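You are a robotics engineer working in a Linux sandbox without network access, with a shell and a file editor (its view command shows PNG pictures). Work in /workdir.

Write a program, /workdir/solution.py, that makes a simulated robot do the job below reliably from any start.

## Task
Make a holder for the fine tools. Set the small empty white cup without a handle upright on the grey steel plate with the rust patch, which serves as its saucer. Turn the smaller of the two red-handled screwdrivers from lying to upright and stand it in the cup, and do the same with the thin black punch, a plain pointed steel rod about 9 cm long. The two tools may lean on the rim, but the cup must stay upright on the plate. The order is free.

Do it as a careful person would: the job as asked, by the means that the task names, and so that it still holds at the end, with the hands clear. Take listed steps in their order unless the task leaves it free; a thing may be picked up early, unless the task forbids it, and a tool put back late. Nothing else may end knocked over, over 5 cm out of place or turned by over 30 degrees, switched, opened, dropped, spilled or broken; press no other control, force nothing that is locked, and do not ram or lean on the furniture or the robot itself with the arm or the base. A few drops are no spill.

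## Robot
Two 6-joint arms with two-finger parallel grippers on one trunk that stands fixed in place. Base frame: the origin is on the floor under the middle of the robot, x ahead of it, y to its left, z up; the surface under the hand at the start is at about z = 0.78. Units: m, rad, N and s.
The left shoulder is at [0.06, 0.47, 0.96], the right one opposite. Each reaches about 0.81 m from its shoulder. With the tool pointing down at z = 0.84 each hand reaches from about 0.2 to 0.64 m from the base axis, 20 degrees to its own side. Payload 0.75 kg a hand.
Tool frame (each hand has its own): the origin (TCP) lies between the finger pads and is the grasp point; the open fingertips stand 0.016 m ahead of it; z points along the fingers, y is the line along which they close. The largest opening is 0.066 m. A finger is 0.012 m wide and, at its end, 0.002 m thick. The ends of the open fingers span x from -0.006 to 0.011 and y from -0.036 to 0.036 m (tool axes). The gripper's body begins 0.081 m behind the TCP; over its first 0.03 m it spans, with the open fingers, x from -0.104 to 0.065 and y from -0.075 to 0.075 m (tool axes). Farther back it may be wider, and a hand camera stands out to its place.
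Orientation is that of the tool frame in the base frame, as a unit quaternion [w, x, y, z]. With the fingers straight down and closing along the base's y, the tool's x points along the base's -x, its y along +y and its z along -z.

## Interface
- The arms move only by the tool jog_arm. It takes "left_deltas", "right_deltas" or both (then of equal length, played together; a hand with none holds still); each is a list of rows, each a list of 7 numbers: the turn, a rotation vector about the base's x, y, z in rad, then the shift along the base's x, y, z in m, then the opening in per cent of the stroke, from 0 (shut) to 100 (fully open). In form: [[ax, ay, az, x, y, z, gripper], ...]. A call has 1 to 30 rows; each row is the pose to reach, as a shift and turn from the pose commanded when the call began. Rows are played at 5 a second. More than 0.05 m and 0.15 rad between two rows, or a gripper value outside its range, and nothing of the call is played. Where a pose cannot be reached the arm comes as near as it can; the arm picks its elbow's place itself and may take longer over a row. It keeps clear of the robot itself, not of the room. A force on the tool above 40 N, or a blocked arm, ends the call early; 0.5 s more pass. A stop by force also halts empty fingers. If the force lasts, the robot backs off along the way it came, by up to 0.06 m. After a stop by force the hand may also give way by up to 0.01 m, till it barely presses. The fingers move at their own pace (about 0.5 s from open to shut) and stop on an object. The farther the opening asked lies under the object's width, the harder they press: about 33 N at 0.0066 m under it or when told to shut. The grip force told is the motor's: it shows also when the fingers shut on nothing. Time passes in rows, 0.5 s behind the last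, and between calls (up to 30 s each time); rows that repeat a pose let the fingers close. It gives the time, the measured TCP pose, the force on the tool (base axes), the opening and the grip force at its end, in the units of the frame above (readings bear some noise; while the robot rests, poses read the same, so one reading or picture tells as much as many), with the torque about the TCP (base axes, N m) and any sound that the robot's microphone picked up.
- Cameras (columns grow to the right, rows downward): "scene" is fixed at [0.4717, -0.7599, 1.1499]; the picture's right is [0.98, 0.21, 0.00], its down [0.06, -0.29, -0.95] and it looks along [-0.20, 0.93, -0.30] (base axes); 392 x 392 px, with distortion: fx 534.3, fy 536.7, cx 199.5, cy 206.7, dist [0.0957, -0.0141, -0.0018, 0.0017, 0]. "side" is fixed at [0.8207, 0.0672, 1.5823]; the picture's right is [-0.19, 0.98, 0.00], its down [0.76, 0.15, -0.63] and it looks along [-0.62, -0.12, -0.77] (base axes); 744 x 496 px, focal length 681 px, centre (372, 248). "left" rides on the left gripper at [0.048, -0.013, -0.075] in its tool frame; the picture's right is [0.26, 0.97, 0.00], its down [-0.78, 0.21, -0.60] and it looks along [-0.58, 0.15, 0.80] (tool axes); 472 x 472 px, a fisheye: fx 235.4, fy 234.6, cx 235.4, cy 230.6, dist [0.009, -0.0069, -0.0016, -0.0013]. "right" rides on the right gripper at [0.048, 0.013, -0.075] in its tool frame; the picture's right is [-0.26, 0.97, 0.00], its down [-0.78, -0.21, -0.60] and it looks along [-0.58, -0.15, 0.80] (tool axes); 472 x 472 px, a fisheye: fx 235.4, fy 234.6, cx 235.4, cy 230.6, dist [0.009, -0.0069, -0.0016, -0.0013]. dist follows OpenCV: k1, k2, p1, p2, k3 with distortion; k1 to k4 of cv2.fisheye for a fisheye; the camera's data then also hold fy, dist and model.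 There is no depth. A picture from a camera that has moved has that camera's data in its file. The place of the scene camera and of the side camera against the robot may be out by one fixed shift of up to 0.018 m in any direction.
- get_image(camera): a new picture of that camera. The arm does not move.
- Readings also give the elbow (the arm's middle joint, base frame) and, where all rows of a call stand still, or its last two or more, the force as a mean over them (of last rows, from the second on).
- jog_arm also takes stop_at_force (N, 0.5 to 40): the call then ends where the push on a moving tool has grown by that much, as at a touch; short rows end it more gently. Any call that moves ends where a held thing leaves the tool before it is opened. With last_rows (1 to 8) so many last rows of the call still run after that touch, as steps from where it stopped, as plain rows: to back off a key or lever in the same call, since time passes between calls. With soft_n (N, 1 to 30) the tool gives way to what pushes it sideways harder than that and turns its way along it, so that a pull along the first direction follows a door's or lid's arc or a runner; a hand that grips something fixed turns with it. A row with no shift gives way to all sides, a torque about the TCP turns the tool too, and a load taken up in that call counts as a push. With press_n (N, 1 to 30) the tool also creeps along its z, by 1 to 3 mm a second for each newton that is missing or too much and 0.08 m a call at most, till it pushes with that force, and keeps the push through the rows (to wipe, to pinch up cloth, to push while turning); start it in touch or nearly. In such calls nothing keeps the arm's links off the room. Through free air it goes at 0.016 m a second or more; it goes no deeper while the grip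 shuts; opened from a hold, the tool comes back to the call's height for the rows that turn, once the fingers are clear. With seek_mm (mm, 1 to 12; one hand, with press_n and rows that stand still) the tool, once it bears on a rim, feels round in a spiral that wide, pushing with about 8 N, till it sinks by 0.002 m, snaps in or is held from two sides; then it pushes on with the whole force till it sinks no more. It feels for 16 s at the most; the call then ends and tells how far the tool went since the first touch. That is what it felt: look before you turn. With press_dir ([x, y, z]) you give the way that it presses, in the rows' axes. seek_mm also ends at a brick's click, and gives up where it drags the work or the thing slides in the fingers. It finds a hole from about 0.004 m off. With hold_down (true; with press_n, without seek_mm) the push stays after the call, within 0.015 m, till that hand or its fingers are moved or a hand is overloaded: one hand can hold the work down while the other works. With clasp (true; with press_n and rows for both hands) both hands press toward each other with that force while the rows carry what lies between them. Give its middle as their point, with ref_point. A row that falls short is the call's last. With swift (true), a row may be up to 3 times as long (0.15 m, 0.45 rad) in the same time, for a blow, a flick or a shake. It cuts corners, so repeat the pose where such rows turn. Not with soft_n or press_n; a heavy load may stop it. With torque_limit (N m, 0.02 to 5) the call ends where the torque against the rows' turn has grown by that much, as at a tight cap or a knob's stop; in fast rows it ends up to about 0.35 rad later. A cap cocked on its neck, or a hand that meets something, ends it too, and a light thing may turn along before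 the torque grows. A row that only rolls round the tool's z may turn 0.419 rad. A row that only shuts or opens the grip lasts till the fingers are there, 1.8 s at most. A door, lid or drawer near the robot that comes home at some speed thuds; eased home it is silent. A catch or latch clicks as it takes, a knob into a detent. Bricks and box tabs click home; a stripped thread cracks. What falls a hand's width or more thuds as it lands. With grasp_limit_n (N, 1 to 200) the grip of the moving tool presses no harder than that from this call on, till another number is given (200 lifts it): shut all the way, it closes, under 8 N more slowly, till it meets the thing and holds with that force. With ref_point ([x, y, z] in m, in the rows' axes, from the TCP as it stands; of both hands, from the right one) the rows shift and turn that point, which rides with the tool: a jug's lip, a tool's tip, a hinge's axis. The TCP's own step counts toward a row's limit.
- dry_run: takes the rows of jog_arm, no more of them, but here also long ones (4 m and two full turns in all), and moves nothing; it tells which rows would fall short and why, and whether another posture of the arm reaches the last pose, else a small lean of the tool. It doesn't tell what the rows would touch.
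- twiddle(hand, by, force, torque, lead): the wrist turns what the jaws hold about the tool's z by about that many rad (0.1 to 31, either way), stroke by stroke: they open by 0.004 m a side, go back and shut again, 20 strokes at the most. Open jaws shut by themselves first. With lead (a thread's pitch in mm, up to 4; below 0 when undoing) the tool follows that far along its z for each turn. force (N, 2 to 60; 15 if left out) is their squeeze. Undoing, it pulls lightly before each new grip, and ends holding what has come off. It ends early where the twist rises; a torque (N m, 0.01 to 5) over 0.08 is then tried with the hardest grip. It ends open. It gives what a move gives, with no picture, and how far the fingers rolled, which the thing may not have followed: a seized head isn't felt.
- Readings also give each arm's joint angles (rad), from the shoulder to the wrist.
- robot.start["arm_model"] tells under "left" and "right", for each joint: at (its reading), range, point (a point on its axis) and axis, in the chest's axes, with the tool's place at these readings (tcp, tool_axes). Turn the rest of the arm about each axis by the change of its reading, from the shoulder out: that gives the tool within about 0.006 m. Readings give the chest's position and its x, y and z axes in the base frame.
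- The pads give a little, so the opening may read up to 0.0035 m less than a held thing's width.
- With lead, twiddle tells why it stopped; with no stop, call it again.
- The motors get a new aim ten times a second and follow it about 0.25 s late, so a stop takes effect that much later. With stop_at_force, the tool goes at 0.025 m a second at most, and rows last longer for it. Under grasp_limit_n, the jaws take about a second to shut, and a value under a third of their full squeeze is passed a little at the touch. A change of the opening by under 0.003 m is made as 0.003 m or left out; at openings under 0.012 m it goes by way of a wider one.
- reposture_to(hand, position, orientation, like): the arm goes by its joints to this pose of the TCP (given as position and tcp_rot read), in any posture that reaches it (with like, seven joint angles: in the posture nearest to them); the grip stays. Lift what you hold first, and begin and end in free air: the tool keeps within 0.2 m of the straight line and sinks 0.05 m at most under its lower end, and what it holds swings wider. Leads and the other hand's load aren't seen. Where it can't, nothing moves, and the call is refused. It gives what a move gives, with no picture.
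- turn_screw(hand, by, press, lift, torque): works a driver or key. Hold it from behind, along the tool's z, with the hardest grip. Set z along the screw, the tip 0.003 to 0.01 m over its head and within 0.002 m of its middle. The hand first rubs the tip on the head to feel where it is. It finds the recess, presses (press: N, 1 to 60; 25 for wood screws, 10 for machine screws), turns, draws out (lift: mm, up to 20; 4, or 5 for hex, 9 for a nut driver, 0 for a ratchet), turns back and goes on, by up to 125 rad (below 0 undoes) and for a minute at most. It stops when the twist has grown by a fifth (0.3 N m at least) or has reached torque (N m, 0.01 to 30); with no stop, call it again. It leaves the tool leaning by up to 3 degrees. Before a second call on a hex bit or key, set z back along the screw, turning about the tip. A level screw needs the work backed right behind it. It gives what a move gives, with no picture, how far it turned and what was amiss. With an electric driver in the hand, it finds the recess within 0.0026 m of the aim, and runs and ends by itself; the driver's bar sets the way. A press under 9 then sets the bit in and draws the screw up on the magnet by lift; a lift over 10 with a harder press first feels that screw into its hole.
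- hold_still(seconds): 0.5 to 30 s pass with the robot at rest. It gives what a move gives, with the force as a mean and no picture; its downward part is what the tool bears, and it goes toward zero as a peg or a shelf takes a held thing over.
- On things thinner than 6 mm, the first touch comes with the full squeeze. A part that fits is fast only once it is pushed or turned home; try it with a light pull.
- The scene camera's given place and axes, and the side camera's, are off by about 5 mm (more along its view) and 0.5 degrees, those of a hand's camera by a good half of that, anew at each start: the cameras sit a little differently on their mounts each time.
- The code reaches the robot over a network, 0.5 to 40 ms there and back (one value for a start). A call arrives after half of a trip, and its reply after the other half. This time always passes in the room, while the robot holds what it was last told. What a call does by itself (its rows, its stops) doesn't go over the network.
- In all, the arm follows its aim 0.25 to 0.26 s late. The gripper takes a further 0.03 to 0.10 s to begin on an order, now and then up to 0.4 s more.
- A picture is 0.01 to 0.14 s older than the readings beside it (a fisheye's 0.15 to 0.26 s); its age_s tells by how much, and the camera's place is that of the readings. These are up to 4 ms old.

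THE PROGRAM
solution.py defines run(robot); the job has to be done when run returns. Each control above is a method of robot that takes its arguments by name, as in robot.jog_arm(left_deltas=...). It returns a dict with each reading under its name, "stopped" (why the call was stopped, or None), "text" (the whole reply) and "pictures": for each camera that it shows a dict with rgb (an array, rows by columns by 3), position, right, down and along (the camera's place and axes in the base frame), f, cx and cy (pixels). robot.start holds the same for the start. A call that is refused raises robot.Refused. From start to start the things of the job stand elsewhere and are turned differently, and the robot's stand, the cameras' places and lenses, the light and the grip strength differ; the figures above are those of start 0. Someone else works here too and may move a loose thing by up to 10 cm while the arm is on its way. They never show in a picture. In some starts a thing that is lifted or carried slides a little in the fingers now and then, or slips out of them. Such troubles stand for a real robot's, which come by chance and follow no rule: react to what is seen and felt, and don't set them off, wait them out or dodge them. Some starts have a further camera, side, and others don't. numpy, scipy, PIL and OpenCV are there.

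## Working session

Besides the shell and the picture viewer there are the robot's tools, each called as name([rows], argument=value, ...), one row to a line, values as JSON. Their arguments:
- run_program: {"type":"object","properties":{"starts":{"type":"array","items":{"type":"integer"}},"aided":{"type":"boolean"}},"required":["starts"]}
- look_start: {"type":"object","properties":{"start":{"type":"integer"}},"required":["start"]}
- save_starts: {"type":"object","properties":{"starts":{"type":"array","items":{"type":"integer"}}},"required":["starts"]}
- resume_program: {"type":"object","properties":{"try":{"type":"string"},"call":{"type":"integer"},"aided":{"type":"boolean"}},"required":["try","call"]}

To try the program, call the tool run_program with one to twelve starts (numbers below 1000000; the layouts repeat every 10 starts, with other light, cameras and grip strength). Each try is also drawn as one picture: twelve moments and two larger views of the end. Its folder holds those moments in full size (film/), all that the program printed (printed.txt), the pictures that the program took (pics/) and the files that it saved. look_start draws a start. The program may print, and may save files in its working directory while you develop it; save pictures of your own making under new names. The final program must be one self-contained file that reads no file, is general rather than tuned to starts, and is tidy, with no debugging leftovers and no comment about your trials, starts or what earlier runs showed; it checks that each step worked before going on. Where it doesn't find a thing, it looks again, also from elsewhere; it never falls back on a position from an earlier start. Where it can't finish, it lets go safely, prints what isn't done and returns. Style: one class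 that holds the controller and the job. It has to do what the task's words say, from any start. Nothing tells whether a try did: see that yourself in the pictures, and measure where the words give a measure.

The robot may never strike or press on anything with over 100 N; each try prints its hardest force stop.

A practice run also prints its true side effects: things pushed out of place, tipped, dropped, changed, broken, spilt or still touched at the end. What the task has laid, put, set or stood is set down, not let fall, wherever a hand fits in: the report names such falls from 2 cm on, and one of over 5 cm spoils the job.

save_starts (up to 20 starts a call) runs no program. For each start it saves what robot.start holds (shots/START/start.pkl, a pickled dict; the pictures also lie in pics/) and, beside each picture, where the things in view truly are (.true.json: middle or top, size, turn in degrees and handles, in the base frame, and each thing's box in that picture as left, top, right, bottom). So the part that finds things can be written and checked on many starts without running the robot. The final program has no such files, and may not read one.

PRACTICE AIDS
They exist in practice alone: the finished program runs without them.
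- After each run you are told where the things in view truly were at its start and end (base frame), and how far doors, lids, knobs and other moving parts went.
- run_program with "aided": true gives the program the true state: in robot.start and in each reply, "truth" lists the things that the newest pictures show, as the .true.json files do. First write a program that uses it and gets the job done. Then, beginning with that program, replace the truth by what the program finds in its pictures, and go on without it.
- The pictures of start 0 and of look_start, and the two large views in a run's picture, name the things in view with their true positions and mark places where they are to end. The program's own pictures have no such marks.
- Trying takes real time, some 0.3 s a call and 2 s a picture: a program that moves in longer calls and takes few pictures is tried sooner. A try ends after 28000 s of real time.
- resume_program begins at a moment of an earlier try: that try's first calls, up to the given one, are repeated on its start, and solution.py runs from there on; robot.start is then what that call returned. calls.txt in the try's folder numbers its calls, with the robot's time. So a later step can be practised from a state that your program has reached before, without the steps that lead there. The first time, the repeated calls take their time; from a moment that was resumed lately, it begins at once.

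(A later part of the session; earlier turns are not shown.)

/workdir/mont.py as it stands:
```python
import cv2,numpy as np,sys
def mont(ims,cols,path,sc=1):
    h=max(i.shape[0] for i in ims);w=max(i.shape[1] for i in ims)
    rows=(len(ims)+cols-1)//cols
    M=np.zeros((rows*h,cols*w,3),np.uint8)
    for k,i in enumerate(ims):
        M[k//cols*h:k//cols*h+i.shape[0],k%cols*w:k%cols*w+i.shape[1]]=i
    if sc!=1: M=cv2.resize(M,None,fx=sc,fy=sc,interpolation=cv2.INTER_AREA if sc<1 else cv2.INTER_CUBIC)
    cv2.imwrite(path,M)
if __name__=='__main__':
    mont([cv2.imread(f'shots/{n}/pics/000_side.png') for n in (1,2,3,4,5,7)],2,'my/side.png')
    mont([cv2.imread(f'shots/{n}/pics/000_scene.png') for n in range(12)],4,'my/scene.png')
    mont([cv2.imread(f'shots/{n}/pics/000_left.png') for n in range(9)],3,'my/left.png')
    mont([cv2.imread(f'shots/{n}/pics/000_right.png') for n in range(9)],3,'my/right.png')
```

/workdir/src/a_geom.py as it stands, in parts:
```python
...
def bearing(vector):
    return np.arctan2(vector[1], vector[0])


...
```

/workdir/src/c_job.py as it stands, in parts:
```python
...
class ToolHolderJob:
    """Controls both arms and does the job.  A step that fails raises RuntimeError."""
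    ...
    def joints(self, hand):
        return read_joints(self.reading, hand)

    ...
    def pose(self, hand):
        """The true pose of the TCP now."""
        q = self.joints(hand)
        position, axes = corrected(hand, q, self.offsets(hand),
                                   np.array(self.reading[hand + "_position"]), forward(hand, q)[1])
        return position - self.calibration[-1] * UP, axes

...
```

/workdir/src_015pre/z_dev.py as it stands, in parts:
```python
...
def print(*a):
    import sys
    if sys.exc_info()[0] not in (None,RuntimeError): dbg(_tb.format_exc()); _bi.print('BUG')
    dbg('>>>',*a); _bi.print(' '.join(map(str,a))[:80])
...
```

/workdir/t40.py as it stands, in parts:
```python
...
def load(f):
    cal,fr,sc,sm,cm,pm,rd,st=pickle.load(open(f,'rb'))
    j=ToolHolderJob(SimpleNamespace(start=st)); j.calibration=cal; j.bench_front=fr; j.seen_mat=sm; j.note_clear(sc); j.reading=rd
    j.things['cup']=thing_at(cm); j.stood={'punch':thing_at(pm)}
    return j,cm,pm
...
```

run_program(starts=[301,302,304,306,307,308,309,314,316])

```text
start 301: the program ran to its end; ended at 245 s after 115 calls; force stops 0; side effects: none; picture: runs/015_start301/film.png
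truly, at the start (base frame, m): soap cup middle [0.42, -0.247, 0.815], turned 174.0 degrees; steel plate middle [0.435, -0.133, 0.784], turned 168.0 degrees; small screwdriver middle [0.389, 0.256, 0.786], turned -128.0 degrees; centre punch middle [0.283, -0.109, 0.783], turned 140.0 degrees; large screwdriver middle [0.394, 0.192, 0.792], turned -112.0 degrees; t-handle key middle [0.445, 0.134, 0.784], turned -35.0 degrees; tailstock handwheel middle [0.376, 0.312, 0.883], turned to -0.0 degrees (shut 0.0, open 360.0); wooden mallet middle [0.49, 0.096, 0.811], turned -90.0 degrees; black lever middle [0.455, 0.202, 0.787], turned -162.0 degrees; sheet offcut middle [0.546, 0.055, 0.781], turned -90.0 degrees; motor shaft middle [0.515, 0.214, 0.8], turned to -0.0 degrees (shut 0.0, open 360.0); spacer tube middle [0.576, 0.052, 0.787], turned -117.0 degrees; feed handwheel middle [0.312, 0.33, 0.815], turned to 0.0 degrees (shut 0.0, open 360.0); tailstock quill middle [0.376, 0.382, 0.885], slid to 0.0 (shut -0.008, open 0.014); spare motor middle [0.542, 0.251, 0.828], turned -118.0 degrees; ball-peen hammer middle [0.616, 0.062, 0.791], turned -124.0 degrees
truly, at the end (base frame, m): soap cup middle [0.435, -0.132, 0.823], turned -175.0 degrees; steel plate middle [0.435, -0.133, 0.784], turned 168.0 degrees; small screwdriver middle [0.432, -0.134, 0.831], turned 134.0 degrees; centre punch middle [0.434, -0.12, 0.834], turned 79.0 degrees; live centre middle [0.376, 0.406, 0.885], turned to 0.0 degrees (shut 0.0, open 360.0); tailstock quill middle [0.376, 0.382, 0.885], slid to 0.0 (shut -0.008, open 0.014); half-turned bar middle [0.376, 0.476, 0.885], turned 86.0 degrees; tailstock handwheel middle [0.376, 0.312, 0.883], turned to -0.0 degrees (shut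 0.0, open 360.0); cross slide middle [0.322, 0.443, 0.849], slid to -0.0 (shut -0.022, open 0.009); first chuck jaw middle [0.384, 0.53, 0.898], slid to 0.0 (shut 0.0, open 0.004); second chuck jaw middle [0.361, 0.53, 0.885], slid to 0.0 (shut 0.0, open 0.004); lathe chuck middle [0.376, 0.545, 0.885], turned to 0.0 degrees (shut 0.0, open 360.0); cross slide handwheel middle [0.234, 0.453, 0.827], turned to -0.0 degrees (shut 0.0, open 360.0); lathe carriage middle [0.316, 0.453, 0.825], slid to 0.0 (shut -0.066, open 0.018); feed handwheel middle [0.312, 0.33, 0.815], turned to 0.0 degrees (shut 0.0, open 360.0); paper strip middle [0.29, 0.464, 0.788], its own corners [[0.283, 0.578, 0.788], [0.283, 0.351, 0.788], [0.296, 0.351, 0.788], [0.296, 0.578, 0.788]], 100% lying open
truly, parts that move: tailstock handwheel turns from 0 (shut) to 360 (open) degrees: -0 at the start, -0 to -0 on the way, -0 at the end; motor shaft turns from 0 (shut) to 360 (open) degrees: -0 at the start, -0 to -0 on the way, -0 at the end; feed handwheel turns from 0 (shut) to 360 (open) degrees: 0 at the start, 0 to 0 on the way, 0 at the end; tailstock quill slides from -8 (shut) to 14 (open) mm: 0 at the start, 0 to 0 on the way, 0 at the end; live centre turns from 0 (shut) to 360 (open) degrees: 0 at the start, 0 to 0 on the way, 0 at the end; cross slide slides from -22 (shut) to 9 (open) mm: -0 at the start, -0 to -0 on the way, -0 at the end; first chuck jaw slides from 0 (shut) to 4 (open) mm: 0 at the start, 0 to 0 on the way, 0 at the end; lathe carriage slides from -66 (shut) to 18 (open) mm: 0 at the start, 0 to 0 on the way, 0 at the end
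Done: the cup is on the plate and both tools stand in it.

start 302: the program ran to its end; ended at 490 s after 218 calls; force stops 0; side effects: none; picture: runs/015_start302/film.png
truly, at the start (base frame, m): soap cup middle [0.385, -0.104, 0.815], turned 24.0 degrees; steel plate middle [0.512, -0.092, 0.784], turned -81.0 degrees; small screwdriver middle [0.439, 0.256, 0.786], turned -128.0 degrees; centre punch middle [0.332, 0.008, 0.783], turned -108.0 degrees; tailstock handwheel middle [0.426, 0.312, 0.883], turned to -0.0 degrees (shut 0.0, open 360.0); large screwdriver middle [0.444, 0.193, 0.792], turned -112.0 degrees; feed handwheel middle [0.362, 0.33, 0.815], turned to 0.0 degrees (shut 0.0, open 360.0); t-handle key middle [0.495, 0.135, 0.784], turned -35.0 degrees; black lever middle [0.505, 0.202, 0.787], turned -162.0 degrees; tailstock quill middle [0.426, 0.382, 0.885], slid to 0.0 (shut -0.008, open 0.014); wooden mallet middle [0.54, 0.096, 0.811], turned -90.0 degrees; live centre middle [0.426, 0.406, 0.885], turned to 0.0 degrees (shut 0.0, open 360.0); motor shaft middle [0.565, 0.214, 0.8], turned to -0.0 degrees (shut 0.0, open 360.0); swarf tangle middle [0.38, 0.398, 0.829], turned -90.0 degrees; swarf ball middle [0.406, 0.4, 0.837], turned -90.0 degrees; spare motor middle [0.592, 0.251, 0.828], turned -118.0 degrees
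truly, at the end (base frame, m): soap cup middle [0.516, -0.091, 0.823], turned 14.0 degrees; steel plate middle [0.512, -0.092, 0.784], turned -81.0 degrees; small screwdriver middle [0.516, -0.093, 0.831], turned 5.0 degrees; centre punch middle [0.518, -0.081, 0.833], turned 81.0 degrees; live centre middle [0.426, 0.406, 0.885], turned to 0.0 degrees (shut 0.0, open 360.0); tailstock quill middle [0.426, 0.382, 0.885], slid to 0.0 (shut -0.008, open 0.014); cross slide middle [0.372, 0.443, 0.849], slid to -0.0 (shut -0.022, open 0.009); half-turned bar middle [0.426, 0.477, 0.885], turned 86.0 degrees; cross slide handwheel middle [0.284, 0.453, 0.827], turned to -0.0 degrees (shut 0.0, open 360.0); tailstock handwheel middle [0.426, 0.312, 0.883], turned to -0.0 degrees (shut 0.0, open 360.0); second chuck jaw middle [0.41, 0.53, 0.885], slid to 0.0 (shut 0.0, open 0.004); first chuck jaw middle [0.434, 0.53, 0.898], slid to 0.0 (shut 0.0, open 0.004); swarf tangle middle [0.38, 0.398, 0.829], turned -90.0 degrees; swarf ball middle [0.406, 0.4, 0.837], turned -90.0 degrees; lathe carriage middle [0.366, 0.453, 0.825], slid to 0.0 (shut -0.066, open 0.018); lathe chuck middle [0.426, 0.545, 0.885], turned to 0.0 degrees (shut 0.0, open 360.0)
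truly, parts that move: tailstock handwheel turns from 0 (shut) to 360 (open) degrees: -0 at the start, -0 to -0 on the way, -0 at the end; feed handwheel turns from 0 (shut) to 360 (open) degrees: 0 at the start, 0 to 0 on the way, 0 at the end; tailstock quill slides from -8 (shut) to 14 (open) mm: 0 at the start, 0 to 0 on the way, 0 at the end; live centre turns from 0 (shut) to 360 (open) degrees: 0 at the start, 0 to 0 on the way, 0 at the end; motor shaft turns from 0 (shut) to 360 (open) degrees: -0 at the start, -0 to -0 on the way, -0 at the end; cross slide slides from -22 (shut) to 9 (open) mm: -0 at the start, -0 to -0 on the way, -0 at the end; lathe carriage slides from -66 (shut) to 18 (open) mm: 0 at the start, 0 to 0 on the way, 0 at the end; first chuck jaw slides from 0 (shut) to 4 (open) mm: 0 at the start, 0 to 0 on the way, 0 at the end
stand_tool: the right arm stopped in row 6 (right hand): the held thing left the
stand_tool: the right arm stopped in row 8 (right hand): the held thing left the
stand_tool: the right arm stopped in row 5 (right hand): the held thing left the
Done: the cup is on the plate and both tools stand in it.

start 304: the program ran to its end; ended at 254 s after 116 calls; force stops 0; side effects: none; picture: runs/015_start304/film.png
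truly, at the start (base frame, m): soap cup middle [0.468, -0.328, 0.815], turned -177.0 degrees; steel plate middle [0.505, -0.169, 0.784], turned -101.0 degrees; small screwdriver middle [0.439, 0.206, 0.786], turned -128.0 degrees; centre punch middle [0.346, -0.046, 0.783], turned -18.0 degrees; tailstock handwheel middle [0.426, 0.262, 0.883], turned to -0.0 degrees (shut 0.0, open 360.0); large screwdriver middle [0.444, 0.142, 0.792], turned -112.0 degrees; feed handwheel middle [0.362, 0.28, 0.815], turned to 0.0 degrees (shut 0.0, open 360.0); tailstock quill middle [0.426, 0.332, 0.885], slid to 0.0 (shut -0.008, open 0.014); t-handle key middle [0.495, 0.084, 0.784], turned -35.0 degrees; black lever middle [0.505, 0.152, 0.787], turned -162.0 degrees; emery stick middle [0.591, -0.405, 0.785], turned 85.0 degrees; live centre middle [0.426, 0.356, 0.885], turned to 0.0 degrees (shut 0.0, open 360.0); wooden mallet middle [0.54, 0.046, 0.811], turned -90.0 degrees; swarf ball middle [0.406, 0.35, 0.837], turned -90.0 degrees; drill lever middle [0.735, -0.445, 1.043], turned to -0.0 degrees (shut 0.0, open 72.0); drill switch middle [0.739, -0.4, 0.972], turned to 0.0 degrees (shut 0.0, open 24.0)
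truly, at the end (base frame, m): soap cup middle [0.504, -0.156, 0.823], turned -145.0 degrees; steel plate middle [0.505, -0.169, 0.784], turned -101.0 degrees; small screwdriver middle [0.5, -0.144, 0.835], turned 53.0 degrees; centre punch middle [0.511, -0.147, 0.834], turned 70.0 degrees; half-turned bar middle [0.426, 0.426, 0.885], turned 86.0 degrees; live centre middle [0.426, 0.356, 0.885], turned to 0.0 degrees (shut 0.0, open 360.0); cross slide middle [0.372, 0.393, 0.849], slid to -0.0 (shut -0.022, open 0.009); first chuck jaw middle [0.434, 0.48, 0.898], slid to 0.0 (shut 0.0, open 0.004); cross slide handwheel middle [0.284, 0.403, 0.827], turned to -0.0 degrees (shut 0.0, open 360.0); tailstock quill middle [0.426, 0.332, 0.885], slid to 0.0 (shut -0.008, open 0.014); lathe chuck middle [0.426, 0.495, 0.885], turned to 0.0 degrees (shut 0.0, open 360.0); chuck ring middle [0.426, 0.505, 0.885], turned to 2.0 degrees (shut 0.0, open 170.0); lathe carriage middle [0.366, 0.403, 0.825], slid to 0.0 (shut -0.066, open 0.018); swarf ball middle [0.406, 0.35, 0.837], turned -90.0 degrees; tailstock handwheel middle [0.426, 0.262, 0.883], turned to -0.0 degrees (shut 0.0, open 360.0); paper strip middle [0.34, 0.414, 0.788], its own corners [[0.333, 0.528, 0.788], [0.333, 0.301, 0.788], [0.346, 0.301, 0.788], [0.346, 0.528, 0.788]], 100% lying open
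truly, parts that move: tailstock handwheel turns from 0 (shut) to 360 (open) degrees: -0 at the start, -0 to -0 on the way, -0 at the end; feed handwheel turns from 0 (shut) to 360 (open) degrees: 0 at the start, 0 to 0 on the way, 0 at the end; tailstock quill slides from -8 (shut) to 14 (open) mm: 0 at the start, 0 to 0 on the way, 0 at the end; live centre turns from 0 (shut) to 360 (open) degrees: 0 at the start, 0 to 0 on the way, 0 at the end; drill lever turns from 0 (shut) to 72 (open) degrees: -0 at the start, -0 to -0 on the way, -0 at the end; drill switch turns from 0 (shut) to 24 (open) degrees: 0 at the start, 0 to 0 on the way, 0 at the end; motor shaft turns from 0 (shut) to 360 (open) degrees: -0 at the start, -0 to -0 on the way, -0 at the end; cross slide slides from -22 (shut) to 9 (open) mm: -0 at the start, -0 to -0 on the way, -0 at the end
Done: the cup is on the plate and both tools stand in it.

start 306: the program ran to its end; ended at 332 s after 143 calls; force stops 0; side effects: none; picture: runs/015_start306/film.png
truly, at the start (base frame, m): soap cup middle [0.338, -0.336, 0.815], turned 101.0 degrees; steel plate middle [0.355, -0.186, 0.784], turned -130.0 degrees; small screwdriver middle [0.389, 0.206, 0.786], turned -128.0 degrees; centre punch middle [0.293, 0.114, 0.783], turned 115.0 degrees; drill lever middle [0.686, -0.445, 1.043], turned to -0.0 degrees (shut 0.0, open 72.0); drill switch middle [0.689, -0.4, 0.972], turned to 0.0 degrees (shut 0.0, open 24.0); tailstock handwheel middle [0.376, 0.262, 0.883], turned to -0.0 degrees (shut 0.0, open 360.0); emery stick middle [0.541, -0.405, 0.785], turned 85.0 degrees; large screwdriver middle [0.394, 0.143, 0.792], turned -112.0 degrees; drill quill middle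 [0.72, -0.4, 0.948], slid to -0.0 (shut 0.0, open 0.036); hand file middle [0.588, -0.414, 0.791], turned 94.0 degrees; feed handwheel middle [0.312, 0.28, 0.815], turned to 0.0 degrees (shut 0.0, open 360.0); table clamp screw middle [0.657, -0.4, 0.816], turned to 0.0 degrees (shut 0.0, open 360.0); drill chuck middle [0.72, -0.4, 0.897], turned to 0.0 degrees (shut 0.0, open 360.0); tailstock quill middle [0.376, 0.332, 0.885], slid to 0.0 (shut -0.008, open 0.014); t-handle key middle [0.445, 0.085, 0.784], turned -35.0 degrees
truly, at the end (base frame, m): soap cup middle [0.357, -0.185, 0.823], turned 124.0 degrees; steel plate middle [0.355, -0.186, 0.784], turned -130.0 degrees; small screwdriver middle [0.356, -0.186, 0.83], turned 127.0 degrees; centre punch middle [0.356, -0.172, 0.834], turned 82.0 degrees; half-turned bar middle [0.376, 0.427, 0.885], turned 86.0 degrees; live centre middle [0.376, 0.356, 0.885], turned to 0.0 degrees (shut 0.0, open 360.0); first chuck jaw middle [0.384, 0.48, 0.898], slid to 0.0 (shut 0.0, open 0.004); second chuck jaw middle [0.36, 0.48, 0.885], slid to 0.0 (shut 0.0, open 0.004); tailstock quill middle [0.376, 0.332, 0.885], slid to 0.0 (shut -0.008, open 0.014); cross slide middle [0.322, 0.393, 0.849], slid to -0.0 (shut -0.022, open 0.009); lathe chuck middle [0.376, 0.495, 0.885], turned to 0.0 degrees (shut 0.0, open 360.0); chuck ring middle [0.376, 0.505, 0.885], turned to 2.0 degrees (shut 0.0, open 170.0); cross slide handwheel middle [0.234, 0.403, 0.827], turned to -0.0 degrees (shut 0.0, open 360.0); lathe carriage middle [0.316, 0.403, 0.825], slid to 0.0 (shut -0.066, open 0.018); tailstock handwheel middle [0.376, 0.262, 0.883], turned to -0.0 degrees (shut 0.0, open 360.0); swarf ball middle [0.356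, 0.35, 0.837], turned -90.0 degrees
truly, parts that move: drill lever turns from 0 (shut) to 72 (open) degrees: -0 at the start, -0 to -0 on the way, -0 at the end; drill switch turns from 0 (shut) to 24 (open) degrees: 0 at the start, 0 to 0 on the way, 0 at the end; tailstock handwheel turns from 0 (shut) to 360 (open) degrees: -0 at the start, -0 to -0 on the way, -0 at the end; drill quill slides from 0 (shut) to 36 (open) mm: -0 at the start, -0 to -0 on the way, -0 at the end; feed handwheel turns from 0 (shut) to 360 (open) degrees: 0 at the start, 0 to 0 on the way, 0 at the end; table clamp screw turns from 0 (shut) to 360 (open) degrees: 0 at the start, 0 to 0 on the way, 0 at the end; drill chuck turns from 0 (shut) to 360 (open) degrees: 0 at the start, 0 to 0 on the way, 0 at the end; tailstock quill slides from -8 (shut) to 14 (open) mm: 0 at the start, 0 to 0 on the way, 0 at the end
stand_tool: the left arm fell short
free_hands: the left arm fell short
Done: the cup is on the plate and both tools stand in it.

start 307: the program ran to its end; ended at 266 s after 118 calls; force stops 0; side effects: none; picture: runs/015_start307/film.png
truly, at the start (base frame, m): soap cup middle [0.314, -0.157, 0.815], turned 50.0 degrees; steel plate middle [0.448, -0.084, 0.784], turned 96.0 degrees; small screwdriver middle [0.389, 0.256, 0.786], turned -128.0 degrees; centre punch middle [0.311, 0.068, 0.783], turned -179.0 degrees; tailstock handwheel middle [0.376, 0.312, 0.883], turned to -0.0 degrees (shut 0.0, open 360.0); large screwdriver middle [0.394, 0.193, 0.792], turned -112.0 degrees; feed handwheel middle [0.312, 0.33, 0.815], turned to 0.0 degrees (shut 0.0, open 360.0); brass bar middle [0.595, -0.154, 0.791], turned 86.0 degrees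; aluminium bar middle [0.595, -0.111, 0.791], turned 87.0 degrees; bar tray middle [0.595, -0.153, 0.785], turned -90.0 degrees; black lever middle [0.455, 0.202, 0.787], turned -162.0 degrees; emery stick middle [0.541, -0.355, 0.785], turned 85.0 degrees; t-handle key middle [0.445, 0.135, 0.784], turned -35.0 degrees; wooden mallet middle [0.49, 0.096, 0.811], turned -90.0 degrees; sheet offcut middle [0.546, 0.055, 0.781], turned -90.0 degrees; motor shaft middle [0.515, 0.214, 0.8], turned to -0.0 degrees (shut 0.0, open 360.0)
truly, at the end (base frame, m): soap cup middle [0.449, -0.083, 0.823], turned 44.0 degrees; steel plate middle [0.448, -0.084, 0.784], turned 96.0 degrees; small screwdriver middle [0.446, -0.086, 0.831], turned 134.0 degrees; centre punch middle [0.451, -0.071, 0.834], turned 58.0 degrees; half-turned bar middle [0.376, 0.477, 0.885], turned 86.0 degrees; cross slide middle [0.322, 0.443, 0.849], slid to -0.0 (shut -0.022, open 0.009); tailstock handwheel middle [0.376, 0.312, 0.883], turned to -0.0 degrees (shut 0.0, open 360.0); first chuck jaw middle [0.384, 0.53, 0.898], slid to 0.0 (shut 0.0, open 0.004); second chuck jaw middle [0.36, 0.53, 0.885], slid to 0.0 (shut 0.0, open 0.004); cross slide handwheel middle [0.234, 0.453, 0.827], turned to -0.0 degrees (shut 0.0, open 360.0); lathe chuck middle [0.376, 0.545, 0.885], turned to 0.0 degrees (shut 0.0, open 360.0); lathe carriage middle [0.316, 0.453, 0.825], slid to 0.0 (shut -0.066, open 0.018); chuck ring middle [0.376, 0.555, 0.885], turned to 2.0 degrees (shut 0.0, open 170.0); third chuck jaw middle [0.384, 0.53, 0.872], slid to 0.0 (shut 0.0, open 0.004); feed handwheel middle [0.312, 0.33, 0.815], turned to 0.0 degrees (shut 0.0, open 360.0); paper strip middle [0.29, 0.464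, 0.788], its own corners [[0.283, 0.578, 0.788], [0.283, 0.351, 0.788], [0.296, 0.351, 0.788], [0.296, 0.578, 0.788]], 100% lying open
truly, parts that move: tailstock handwheel turns from 0 (shut) to 360 (open) degrees: -0 at the start, -0 to -0 on the way, -0 at the end; feed handwheel turns from 0 (shut) to 360 (open) degrees: 0 at the start, 0 to 0 on the way, 0 at the end; motor shaft turns from 0 (shut) to 360 (open) degrees: -0 at the start, -0 to -0 on the way, -0 at the end; cross slide slides from -22 (shut) to 9 (open) mm: -0 at the start, -0 to -0 on the way, -0 at the end; drill lever turns from 0 (shut) to 72 (open) degrees: -0 at the start, -0 to -0 on the way, -0 at the end; first chuck jaw slides from 0 (shut) to 4 (open) mm: 0 at the start, 0 to 0 on the way, 0 at the end; lathe carriage slides from -66 (shut) to 18 (open) mm: 0 at the start, 0 to 0 on the way, 0 at the end; second chuck jaw slides from 0 (shut) to 4 (open) mm: 0 at the start, 0 to 0 on the way, 0 at the end
Done: the cup is on the plate and both tools stand in it.

start 308: the program ran to its end; ended at 247 s after 110 calls; force stops 0; side effects: none; picture: runs/015_start308/film.png
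truly, at the start (base frame, m): soap cup middle [0.34, -0.296, 0.815], turned 161.0 degrees; steel plate middle [0.397, -0.176, 0.784], turned 82.0 degrees; small screwdriver middle [0.389, 0.206, 0.786], turned -128.0 degrees; centre punch middle [0.317, -0.003, 0.783], turned -17.0 degrees; large screwdriver middle [0.394, 0.142, 0.792], turned -112.0 degrees; emery stick middle [0.541, -0.405, 0.785], turned 85.0 degrees; drill switch middle [0.689, -0.4, 0.972], turned to 0.0 degrees (shut 0.0, open 24.0); tailstock handwheel middle [0.376, 0.262, 0.883], turned to -0.0 degrees (shut 0.0, open 360.0); drill lever middle [0.685, -0.445, 1.043], turned to -0.0 degrees (shut 0.0, open 72.0); t-handle key middle [0.445, 0.084, 0.784], turned -35.0 degrees; brass bar middle [0.595, -0.204, 0.791], turned 86.0 degrees; black lever middle [0.455, 0.152, 0.787], turned -162.0 degrees; bar tray middle [0.595, -0.203, 0.785], turned -90.0 degrees; socket screw middle [0.439, 0.164, 0.783], turned 71.0 degrees; wooden mallet middle [0.49, 0.046, 0.811], turned -90.0 degrees; drill quill middle [0.72, -0.4, 0.948], slid to -0.0 (shut 0.0, open 0.036)
truly, at the end (base frame, m): soap cup middle [0.398, -0.175, 0.823], turned 180.0 degrees; steel plate middle [0.397, -0.176, 0.784], turned 82.0 degrees; small screwdriver middle [0.393, -0.178, 0.831], turned 128.0 degrees; centre punch middle [0.396, -0.163, 0.834], turned 80.0 degrees; half-turned bar middle [0.376, 0.426, 0.885], turned 86.0 degrees; first chuck jaw middle [0.384, 0.48, 0.898], slid to 0.0 (shut 0.0, open 0.004); second chuck jaw middle [0.361, 0.48, 0.885], slid to 0.0 (shut 0.0, open 0.004); cross slide middle [0.322, 0.393, 0.849], slid to -0.0 (shut -0.022, open 0.009); lathe chuck middle [0.376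, 0.495, 0.885], turned to 0.0 degrees (shut 0.0, open 360.0); chuck ring middle [0.376, 0.505, 0.885], turned to 2.0 degrees (shut 0.0, open 170.0); cross slide handwheel middle [0.234, 0.403, 0.827], turned to -0.0 degrees (shut 0.0, open 360.0); lathe carriage middle [0.316, 0.403, 0.825], slid to 0.0 (shut -0.066, open 0.018); tailstock handwheel middle [0.376, 0.262, 0.883], turned to -0.0 degrees (shut 0.0, open 360.0); swarf tangle middle [0.33, 0.348, 0.829], turned -90.0 degrees; paper strip middle [0.29, 0.414, 0.788], its own corners [[0.283, 0.528, 0.788], [0.283, 0.301, 0.788], [0.296, 0.301, 0.788], [0.296, 0.528, 0.788]], 100% lying open; feed handwheel middle [0.312, 0.28, 0.815], turned to 0.0 degrees (shut 0.0, open 360.0)
truly, parts that move: drill switch turns from 0 (shut) to 24 (open) degrees: 0 at the start, 0 to 0 on the way, 0 at the end; tailstock handwheel turns from 0 (shut) to 360 (open) degrees: -0 at the start, -0 to -0 on the way, -0 at the end; drill lever turns from 0 (shut) to 72 (open) degrees: -0 at the start, -0 to -0 on the way, -0 at the end; drill quill slides from 0 (shut) to 36 (open) mm: -0 at the start, -0 to -0 on the way, -0 at the end; feed handwheel turns from 0 (shut) to 360 (open) degrees: 0 at the start, 0 to 0 on the way, 0 at the end; motor shaft turns from 0 (shut) to 360 (open) degrees: -0 at the start, -0 to -0 on the way, -0 at the end; cross slide slides from -22 (shut) to 9 (open) mm: -0 at the start, -0 to -0 on the way, -0 at the end; first chuck jaw slides from 0 (shut) to 4 (open) mm: 0 at the start, 0 to 0 on the way, 0 at the end
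Done: the cup is on the plate and both tools stand in it.

start 309: the program ran to its end; ended at 256 s after 112 calls; force stops 0; side effects: none; picture: runs/015_start309/film.png
truly, at the start (base frame, m): soap cup middle [0.446, -0.241, 0.815], turned -148.0 degrees; steel plate middle [0.457, -0.097, 0.784], turned 0.0 degrees; small screwdriver middle [0.389, 0.256, 0.786], turned -128.0 degrees; centre punch middle [0.3, -0.027, 0.783], turned -93.0 degrees; large screwdriver middle [0.394, 0.192, 0.792], turned -112.0 degrees; tailstock handwheel middle [0.376, 0.312, 0.883], turned to -0.0 degrees (shut 0.0, open 360.0); t-handle key middle [0.445, 0.134, 0.784], turned -35.0 degrees; wooden mallet middle [0.49, 0.096, 0.811], turned -90.0 degrees; black lever middle [0.455, 0.202, 0.787], turned -162.0 degrees; socket screw middle [0.439, 0.214, 0.783], turned 71.0 degrees; feed handwheel middle [0.312, 0.33, 0.815], turned to 0.0 degrees (shut 0.0, open 360.0); tailstock quill middle [0.376, 0.382, 0.885], slid to 0.0 (shut -0.008, open 0.014); motor shaft middle [0.515, 0.214, 0.8], turned to -0.0 degrees (shut 0.0, open 360.0); sheet offcut middle [0.546, 0.055, 0.781], turned -90.0 degrees; emery stick middle [0.541, -0.355, 0.785], turned 85.0 degrees; live centre middle [0.376, 0.406, 0.885], turned to 0.0 degrees (shut 0.0, open 360.0)
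truly, at the end (base frame, m): soap cup middle [0.456, -0.095, 0.823], turned -135.0 degrees; steel plate middle [0.457, -0.097, 0.784], turned 0.0 degrees; small screwdriver middle [0.455, -0.096, 0.831], turned 143.0 degrees; centre punch middle [0.457, -0.084, 0.833], turned 72.0 degrees; live centre middle [0.376, 0.406, 0.885], turned to 0.0 degrees (shut 0.0, open 360.0); tailstock quill middle [0.376, 0.382, 0.885], slid to 0.0 (shut -0.008, open 0.014); half-turned bar middle [0.376, 0.476, 0.885], turned 86.0 degrees; tailstock handwheel middle [0.376, 0.312, 0.883], turned to -0.0 degrees (shut 0.0, open 360.0); cross slide middle [0.322, 0.443, 0.849], slid to -0.0 (shut -0.022, open 0.009); first chuck jaw middle [0.384, 0.53, 0.898], slid to 0.0 (shut 0.0, open 0.004); second chuck jaw middle [0.361, 0.53, 0.885], slid to 0.0 (shut 0.0, open 0.004); swarf ball middle [0.356, 0.4, 0.837], turned -90.0 degrees; lathe chuck middle [0.376, 0.545, 0.885], turned to 0.0 degrees (shut 0.0, open 360.0); cross slide handwheel middle [0.234, 0.453, 0.827], turned to -0.0 degrees (shut 0.0, open 360.0); lathe carriage middle [0.316, 0.453, 0.825], slid to 0.0 (shut -0.066, open 0.018); chuck ring middle [0.376, 0.555, 0.885], turned to 2.0 degrees (shut 0.0, open 170.0)
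truly, parts that move: tailstock handwheel turns from 0 (shut) to 360 (open) degrees: -0 at the start, -0 to -0 on the way, -0 at the end; feed handwheel turns from 0 (shut) to 360 (open) degrees: 0 at the start, 0 to 0 on the way, 0 at the end; tailstock quill slides from -8 (shut) to 14 (open) mm: 0 at the start, 0 to 0 on the way, 0 at the end; motor shaft turns from 0 (shut) to 360 (open) degrees: -0 at the start, -0 to -0 on the way, -0 at the end; live centre turns from 0 (shut) to 360 (open) degrees: 0 at the start, 0 to 0 on the way, 0 at the end; drill lever turns from 0 (shut) to 72 (open) degrees: -0 at the start, -0 to -0 on the way, -0 at the end; cross slide slides from -22 (shut) to 9 (open) mm: -0 at the start, -0 to -0 on the way, -0 at the end; first chuck jaw slides from 0 (shut) to 4 (open) mm: 0 at the start, 0 to 0 on the way, 0 at the end
Done: the cup is on the plate and both tools stand in it.

start 314: the program ran to its end; ended at 246 s after 109 calls; force stops 0; side effects: none; picture: runs/015_start314/film.png
truly, at the start (base frame, m): soap cup middle [0.468, -0.328, 0.815], turned -177.0 degrees; steel plate middle [0.505, -0.169, 0.784], turned -101.0 degrees; small screwdriver middle [0.439, 0.206, 0.786], turned -128.0 degrees; centre punch middle [0.346, -0.046, 0.783], turned -18.0 degrees; large screwdriver middle [0.444, 0.142, 0.792], turned -112.0 degrees; tailstock handwheel middle [0.426, 0.262, 0.883], turned to -0.0 degrees (shut 0.0, open 360.0); t-handle key middle [0.495, 0.084, 0.784], turned -35.0 degrees; black lever middle [0.505, 0.152, 0.787], turned -162.0 degrees; wooden mallet middle [0.54, 0.046, 0.811], turned -90.0 degrees; feed handwheel middle [0.362, 0.28, 0.815], turned to 0.0 degrees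 (shut 0.0, open 360.0); tailstock quill middle [0.426, 0.332, 0.885], slid to 0.0 (shut -0.008, open 0.014); motor shaft middle [0.565, 0.164, 0.8], turned to -0.0 degrees (shut 0.0, open 360.0); sheet offcut middle [0.596, 0.005, 0.781], turned -90.0 degrees; spare motor middle [0.592, 0.201, 0.828], turned -118.0 degrees; live centre middle [0.426, 0.356, 0.885], turned to 0.0 degrees (shut 0.0, open 360.0); spacer tube middle [0.626, 0.002, 0.787], turned -117.0 degrees
truly, at the end (base frame, m): soap cup middle [0.502, -0.158, 0.823], turned 178.0 degrees; steel plate middle [0.505, -0.169, 0.784], turned -101.0 degrees; small screwdriver middle [0.497, -0.157, 0.831], turned 85.0 degrees; centre punch middle [0.505, -0.146, 0.834], turned 73.0 degrees; half-turned bar middle [0.426, 0.426, 0.885], turned 86.0 degrees; live centre middle [0.426, 0.356, 0.885], turned to 0.0 degrees (shut 0.0, open 360.0); first chuck jaw middle [0.434, 0.48, 0.898], slid to 0.0 (shut 0.0, open 0.004); cross slide middle [0.372, 0.393, 0.849], slid to -0.0 (shut -0.022, open 0.009); tailstock quill middle [0.426, 0.332, 0.885], slid to 0.0 (shut -0.008, open 0.014); cross slide handwheel middle [0.284, 0.403, 0.827], turned to -0.0 degrees (shut 0.0, open 360.0); lathe chuck middle [0.426, 0.495, 0.885], turned to 0.0 degrees (shut 0.0, open 360.0); lathe carriage middle [0.366, 0.403, 0.825], slid to 0.0 (shut -0.066, open 0.018); swarf tangle middle [0.38, 0.348, 0.829], turned -90.0 degrees; tailstock handwheel middle [0.426, 0.262, 0.883], turned to -0.0 degrees (shut 0.0, open 360.0); feed handwheel middle [0.362, 0.28, 0.815], turned to 0.0 degrees (shut 0.0, open 360.0); barrel plug middle [0.535, 0.357, 0.785], turned -46.0 degrees
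truly, parts that move: tailstock handwheel turns from 0 (shut) to 360 (open) degrees: -0 at the start, -0 to -0 on the way, -0 at the end; feed handwheel turns from 0 (shut) to 360 (open) degrees: 0 at the start, 0 to 0 on the way, 0 at the end; tailstock quill slides from -8 (shut) to 14 (open) mm: 0 at the start, 0 to 0 on the way, 0 at the end; motor shaft turns from 0 (shut) to 360 (open) degrees: -0 at the start, -0 to -0 on the way, -0 at the end; live centre turns from 0 (shut) to 360 (open) degrees: 0 at the start, 0 to 0 on the way, 0 at the end; cross slide slides from -22 (shut) to 9 (open) mm: -0 at the start, -0 to -0 on the way, -0 at the end; first chuck jaw slides from 0 (shut) to 4 (open) mm: 0 at the start, 0 to 0 on the way, 0 at the end; second chuck jaw slides from 0 (shut) to 4 (open) mm: 0 at the start, 0 to 0 on the way, 0 at the end
Done: the cup is on the plate and both tools stand in it.

start 316: the program ran to its end; ended at 349 s after 144 calls; force stops 0; side effects: none; picture: runs/015_start316/film.png
truly, at the start (base frame, m): soap cup middle [0.338, -0.336, 0.815], turned 101.0 degrees; steel plate middle [0.355, -0.186, 0.784], turned -130.0 degrees; small screwdriver middle [0.389, 0.206, 0.786], turned -128.0 degrees; centre punch middle [0.293, 0.114, 0.783], turned 115.0 degrees; large screwdriver middle [0.394, 0.142, 0.792], turned -112.0 degrees; tailstock handwheel middle [0.376, 0.262, 0.883], turned to -0.0 degrees (shut 0.0, open 360.0); t-handle key middle [0.445, 0.084, 0.784], turned -35.0 degrees; wooden mallet middle [0.49, 0.046, 0.811], turned -90.0 degrees; black lever middle [0.455, 0.152, 0.787], turned -162.0 degrees; motor shaft middle [0.515, 0.164, 0.8], turned to -0.0 degrees (shut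 0.0, open 360.0); feed handwheel middle [0.312, 0.28, 0.815], turned to 0.0 degrees (shut 0.0, open 360.0); tailstock quill middle [0.376, 0.332, 0.885], slid to 0.0 (shut -0.008, open 0.014); drill lever middle [0.685, -0.445, 1.043], turned to -0.0 degrees (shut 0.0, open 72.0); spare motor middle [0.542, 0.201, 0.828], turned -118.0 degrees; sheet offcut middle [0.546, 0.005, 0.781], turned -90.0 degrees; drill switch middle [0.689, -0.4, 0.972], turned to 0.0 degrees (shut 0.0, open 24.0)
truly, at the end (base frame, m): soap cup middle [0.359, -0.195, 0.823], turned 119.0 degrees; steel plate middle [0.355, -0.186, 0.784], turned -130.0 degrees; small screwdriver middle [0.362, -0.194, 0.83], turned 113.0 degrees; centre punch middle [0.349, -0.185, 0.835], turned 135.0 degrees; half-turned bar middle [0.376, 0.426, 0.885], turned 86.0 degrees; live centre middle [0.376, 0.356, 0.885], turned to 0.0 degrees (shut 0.0, open 360.0); second chuck jaw middle [0.361, 0.48, 0.885], slid to 0.0 (shut 0.0, open 0.004); tailstock quill middle [0.376, 0.332, 0.885], slid to 0.0 (shut -0.008, open 0.014); cross slide middle [0.322, 0.393, 0.849], slid to -0.0 (shut -0.022, open 0.009); lathe chuck middle [0.376, 0.495, 0.885], turned to 0.0 degrees (shut 0.0, open 360.0); cross slide handwheel middle [0.234, 0.403, 0.827], turned to -0.0 degrees (shut 0.0, open 360.0); tailstock handwheel middle [0.376, 0.262, 0.883], turned to -0.0 degrees (shut 0.0, open 360.0); lathe carriage middle [0.316, 0.403, 0.825], slid to 0.0 (shut -0.066, open 0.018); swarf ball middle [0.356, 0.35, 0.837], turned -90.0 degrees; swarf tangle middle [0.33, 0.348, 0.829], turned -90.0 degrees; paper strip middle [0.29, 0.414, 0.788], its own corners [[0.283, 0.528, 0.788], [0.283, 0.301, 0.788], [0.296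, 0.301, 0.788], [0.296, 0.528, 0.788]], 100% lying open
truly, parts that move: tailstock handwheel turns from 0 (shut) to 360 (open) degrees: -0 at the start, -0 to -0 on the way, -0 at the end; motor shaft turns from 0 (shut) to 360 (open) degrees: -0 at the start, -0 to -0 on the way, -0 at the end; feed handwheel turns from 0 (shut) to 360 (open) degrees: 0 at the start, 0 to 0 on the way, 0 at the end; tailstock quill slides from -8 (shut) to 14 (open) mm: 0 at the start, 0 to 0 on the way, 0 at the end; drill lever turns from 0 (shut) to 72 (open) degrees: -0 at the start, -0 to -0 on the way, -0 at the end; drill switch turns from 0 (shut) to 24 (open) degrees: 0 at the start, 0 to 0 on the way, 0 at the end; live centre turns from 0 (shut) to 360 (open) degrees: 0 at the start, 0 to 0 on the way, 0 at the end; cross slide slides from -22 (shut) to 9 (open) mm: -0 at the start, -0 to -0 on the way, -0 at the end
stand_tool: the left arm fell short
free_hands: the left arm fell short
Done: the cup is on the plate and both tools stand in it.
```

```bash
cd /workdir; for s in 306 316; do echo == $s; n=$(grep -n "fell short" runs/015_start$s/dbg.txt | head -1 | cut -d: -f1); sed -n "$((n-14)),$((n+22))p" runs/015_start$s/dbg.txt | grep -v "find_" | cut -c1-330; done; python3 t38.py 015 | cut -c1-140
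```

```text
== 306
88 look ('right',) ties 104 dz 0.1 op 0.0658
88 update_held screwdriver 0.0 mid [ 0.3572 -0.1647  0.9348] truth None d None
88 update cup 0.0029 truth None
88 aim_at_cup ('left', 'screwdriver') 8.4099 foot [0.0002 0.0153 0.033 ]
89 move left [ 0.36  -0.152  0.928] err [-1.6 -1.  -3.8] [-0.   0.3 -0.4] F [-2.7, 1.8, 4.4] t 204.0
90 look ('right',) ties 107 dz 0.2 op 0.0658
90 update_held screwdriver 0.0004 mid [ 0.3562 -0.1664  0.884 ] truth None d None
90 update cup 0.0004 truth None
>>> stand_tool: the left arm fell short
>>> free_hands: the left arm fell short
94 regain ('left',) set() [0.    0.017 0.008 0.002 0.    0.   ]
95 travel right [ 0.27 -0.4   1.1 ] err [ 2.  -0.4 -0.4] [ 0.1 -0.1  0.1] F [-7.5, -1.4, -9.5] t 215.3
97 travel left [ 0.373 -0.043  0.877] err [-0.4 -0.6  1.8] [-0.1 -0.2  0. ] F [2.0, -5.1, 4.5] t 223.4
99 grip ('left', 0.026000000000000002) 0.0264 0.0
102 travel left [0.27 0.4  1.1 ] err [ 1.2  0.8 -0.5] [0.3 0.  0.3] F [0.2, -1.7, -8.6] t 239.9
103 travel right [ 0.377 -0.183  0.946] err [ 0.9  1.9 -2.7] [-0.   0.2 -0.4] F [1.4, 1.7, 5.3] t 243.1
104 look ('right',) ties 110 dz 0.2 op 0.0658
104 update cup 0.0024 truth None
104 update plate 0.0014 truth None
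105 travel right [ 0.359 -0.208  0.944] err [ 0.8 -0.8  2.5] [-0.3 -0.7  0.2] F [10.6, 8.4, -1.2] t 246.8
106 look ('right',) ties 113 dz 0.2 op 0.0658
106 update cup 0.0006 truth None
107 travel right [ 0.384 -0.19   0.944] err [ 1.6  1.2 -1.2] [ 0.7 -0.3  0.4] F [-13.4, -6.4, -2.0] t 251.4
108 look ('right',) ties 116 dz 0.3 op 0.0658
== 316
88 look ('right',) ties 104 dz 0.1 op 0.0658
88 update_held screwdriver 0.0007 mid [ 0.3583 -0.1645  0.9335] truth None d None
88 update cup 0.003 truth None
88 aim_at_cup ('left', 'screwdriver') 9.2609 foot [0.0032 0.0107 0.0321]
89 move left [ 0.355 -0.148  0.925] err [-1.5  0.5 -2.8] [ 0.3 -0.1 -0.2] F [-0.7, 2.4, 4.9] t 208.9
90 look ('right',) ties 107 dz 0.0 op 0.0658
90 update_held screwdriver 0.0027 mid [ 0.3564 -0.1623  0.8847] truth None d None
90 update cup 0.001 truth None
>>> stand_tool: the left arm fell short
>>> free_hands: the left arm fell short
94 regain ('left',) set() [ 0.     0.018  0.008  0.005 -0.002 -0.003]
95 travel right [ 0.27 -0.4   1.1 ] err [-1.2 -0.1  0.4] [-0.  -0.4  0.2] F [-8.6, -0.9, -8.7] t 220.2
96 travel left [ 0.373 -0.043  0.876] err [-0.5 -0.9 -0.3] [-0.1 -0.1  0.1] F [3.2, -5.0, 5.2] t 226.6
98 grip ('left', 0.026000000000000002) 0.0264 0.1
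101 travel left [0.27 0.4  1.1 ] err [-1.2 -0.2  1.1] [0.  0.1 0.4] F [2.1, -2.2, -6.8] t 243.5
102 travel right [ 0.377 -0.181  0.946] err [ 0.4  1.  -1.7] [-0.2  0.4  0. ] F [-9.1, -9.1, -0.7] t 246.8
103 look ('right',) ties 110 dz 0.0 op 0.0658
103 update cup 0.0115 truth None
103 update plate 0.0011 truth None
104 travel right [ 0.361 -0.218  0.945] err [ 1.3 -0.3  0.9] [-0.3 -0.3 -0.2] F [10.7, 7.0, -0.8] t 250.4
105 look ('right',) ties 113 dz 0.0 op 0.0658
105 update cup 0.0005 truth None
106 travel right [ 0.386 -0.2    0.945] err [ 0.3  0.6 -0.6] [ 0.3 -0.6  0.1] F [-10.6, -4.1, 0.3] t 255.0
107 look ('right',) ties 116 dz 0.1 op 0.0658
015_start301 l c7 cup [ 0.43 -0.13] head -28 butt brg 95 r 23 z 15 rel [-20.  31.  -4.] ez 2.2
015_start302 l c7 cup [ 0.51 -0.09] head -51 butt brg 84 r 24 z 15 rel [-9. 27. -2.] ez 0.5
015_start304 l c8 cup [ 0.51 -0.15] head -70 butt brg 67 r 27 z 13 rel [-5. 28. -1.] ez -2.3
015_start306 r c2 cup [ 0.36 -0.19] head 119 butt brg 92 r 29 z 17 rel [20. -8.  1.] ez -0.5
015_start307 l c6 cup [ 0.45 -0.09] head -25 butt brg 80 r 24 z 17 rel [-13.  31.  -4.] ez 1.5
015_start308 l c8 cup [ 0.4  -0.18] head -33 butt brg 98 r 26 z 16 rel [-11.  29.   0.] ez -1.2
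015_start309 l c6 cup [ 0.45 -0.1 ] head -25 butt brg 90 r 25 z 14 rel [-22.  29.  -4.] ez -0.1
015_start314 l c10 cup [ 0.5  -0.15] head -69 butt brg 82 r 25 z 16 rel [-7. 24.  1.] ez -0.8
015_start316 r c2 cup [ 0.36 -0.19] head 88 butt brg 132 r 27 z 20 rel [11. 28.  6.] ez -1.2
```

```bash
cd /workdir && cat > t41.py <<'EOF'
from har import *
import sys
run=sys.argv[1]; st,calls,cal=pickle.load(open(f'runs/{run}/rec.pkl','rb'))
j=ToolHolderJob(SimpleNamespace(start=st)); j.calibration=cal
for i in range(int(sys.argv[2]),int(sys.argv[3])+1):
    n,k,o=calls[i-1]
    if n=='get_image': continue
    j.reading=o; p,R=j.pose('left')
    rows=np.array(k.get('left_deltas',[[0]*7]))
    print(i,n,len(rows),rows[-1].round(3),'\n   p',p.round(3),'q',j.joints('left').round(2),'tilt %.0f head %.0f'%(np.degrees(np.arccos(-R[2,2])),np.degrees(bearing(R[:,2]))),'F',o['left_contact_force'],'el',o['left_elbow'])
    print('   ',[l[:400] for l in o['text'].split('\n') if not l.startswith(('left_','right_','chest','t:','stops so far'))])
EOF
python3 t41.py 015_start306 87 94; python3 t41.py 015_start316 89 93;  grep -n " hover " runs/015_start3[01]6/dbg.txt | cut -c1-150
```

```text
87 jog_arm 1 [0 0 0 0 0 0 0] 
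   p [ 0.358 -0.151  0.976] q [-0.96  0.77  1.15 -1.51  0.69  1.83] tilt 75 head -95 F [12.5, -16.9, -5.0] el [0.2039, 0.2629, 1.133]
    ["right joints allow a turn about the tool's z of: [2.443, -3.491]"]
89 jog_arm 11 [ 0.041  0.038 -0.011 -0.    -0.001 -0.077  0.   ] 
   p [ 0.358 -0.153  0.925] q [-0.96  0.86  1.16 -1.61  0.7   1.96] tilt 74 head -96 F [-2.7, 1.8, 4.4] el [0.2118, 0.251, 1.1102]
    ["left joints allow a turn about the tool's z of: [1.047, -4.887]"]
91 jog_arm 11 [-0.002 -0.001  0.     0.001  0.001 -0.047  0.   ] 
   p [ 0.361 -0.156  0.915] q [-0.96  0.9   1.16 -1.74  0.72  2.09] tilt 77 head -95 F [-11.4, 16.5, 19.1] el [0.2149, 0.2459, 1.099]
    ["left joints allow a turn about the tool's z of: [0.873, -5.061]"]
92 jog_arm 7 [-0.03  -0.027  0.012  0.001  0.001  0.091  0.   ] 
   p [ 0.359 -0.15   0.941] q [-0.96  0.83  1.17 -1.58  0.69  1.92] tilt 74 head -95 F [9.2, -13.4, -7.0] el [0.2092, 0.2562, 1.1201]
    ["left joints allow a turn about the tool's z of: [1.047, -4.887]"]
93 jog_arm 5 [-0.032 -0.025  0.006  0.     0.001  0.066  0.   ] 
   p [ 0.359 -0.152  1.003] q [-0.96  0.74  1.12 -1.45  0.69  1.76] tilt 75 head -95 F [-1.6, 0.1, -9.1] el [0.2011, 0.2671, 1.1401]
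    ["left joints allow a turn about the tool's z of: [1.222, -4.712]"]
94 reposture_to 1 [0 0 0 0 0 0 0] 
   p [ 0.359 -0.152  1.003] q [-0.96  0.74  1.12 -1.45  0.69  1.76] tilt 75 head -95 F [-6.6, 9.2, -0.6] el [0.2011, 0.2671, 1.1401]
    []
89 jog_arm 11 [ 0.03   0.033 -0.009 -0.001 -0.001 -0.075  0.   ] 
   p [ 0.352 -0.147  0.923] q [-1.05  0.78  1.41 -2.3   0.55  2.54] tilt 79 head -81 F [-0.7, 2.4, 4.9] el [0.1871, 0.251, 1.132]
    ["left joints allow a turn about the tool's z of: [0.524, -5.585]"]
91 jog_arm 11 [-0.018 -0.004  0.003  0.006 -0.002 -0.041  0.   ] 
   p [ 0.357 -0.153  0.911] q [-1.04  0.85  1.38 -2.41  0.64  2.65] tilt 84 head -80 F [-7.8, 13.8, 18.3] el [0.193, 0.2418, 1.1139]
    ["left joints allow a turn about the tool's z of: [0.349, -5.585]"]
92 jog_arm 7 [-0.031 -0.023  0.008  0.001  0.002  0.095  0.   ] 
   p [ 0.354 -0.147  0.945] q [-1.04  0.74  1.41 -2.27  0.54  2.49] tilt 80 head -81 F [1.1, -2.6, -8.8] el [0.184, 0.257, 1.141]
    ["left joints allow a turn about the tool's z of: [0.524, -5.585]"]
93 jog_arm 4 [-0.032 -0.022  0.006  0.001  0.001  0.061  0.   ] 
   p [ 0.357 -0.148  1.005] q [-1.04  0.65  1.38 -2.15  0.48  2.36] tilt 82 head -80 F [2.1, -0.7, -7.1] el [0.175, 0.2719, 1.1631]
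    ["left joints allow a turn about the tool's z of: [0.698, -5.411]"]
runs/015_start306/dbg.txt:122:55 hover ('left', 'punch') -30 2.3913 tilt 76.0
runs/015_start306/dbg.txt:189:86 hover ('left', 'screwdriver') -30 8.4099 tilt 74.0
runs/015_start306/dbg.txt:258:124 hover ('right', 'screwdriver') 75 3.9938 tilt 60.0
runs/015_start306/dbg.txt:267:127 hover ('right', 'screwdriver', [75]) 75 1.7958 tilt 60.0
runs/015_start316/dbg.txt:122:55 hover ('left', 'punch') -30 2.3346 tilt 76.0
runs/015_start316/dbg.txt:189:86 hover ('left', 'screwdriver') -15 9.2609 tilt 80.0
runs/015_start316/dbg.txt:258:123 hover ('right', 'screwdriver') 60 3.6071 tilt 59.0
runs/015_start316/dbg.txt:268:127 hover ('right', 'screwdriver') 45 2.1293 tilt 41.0
```

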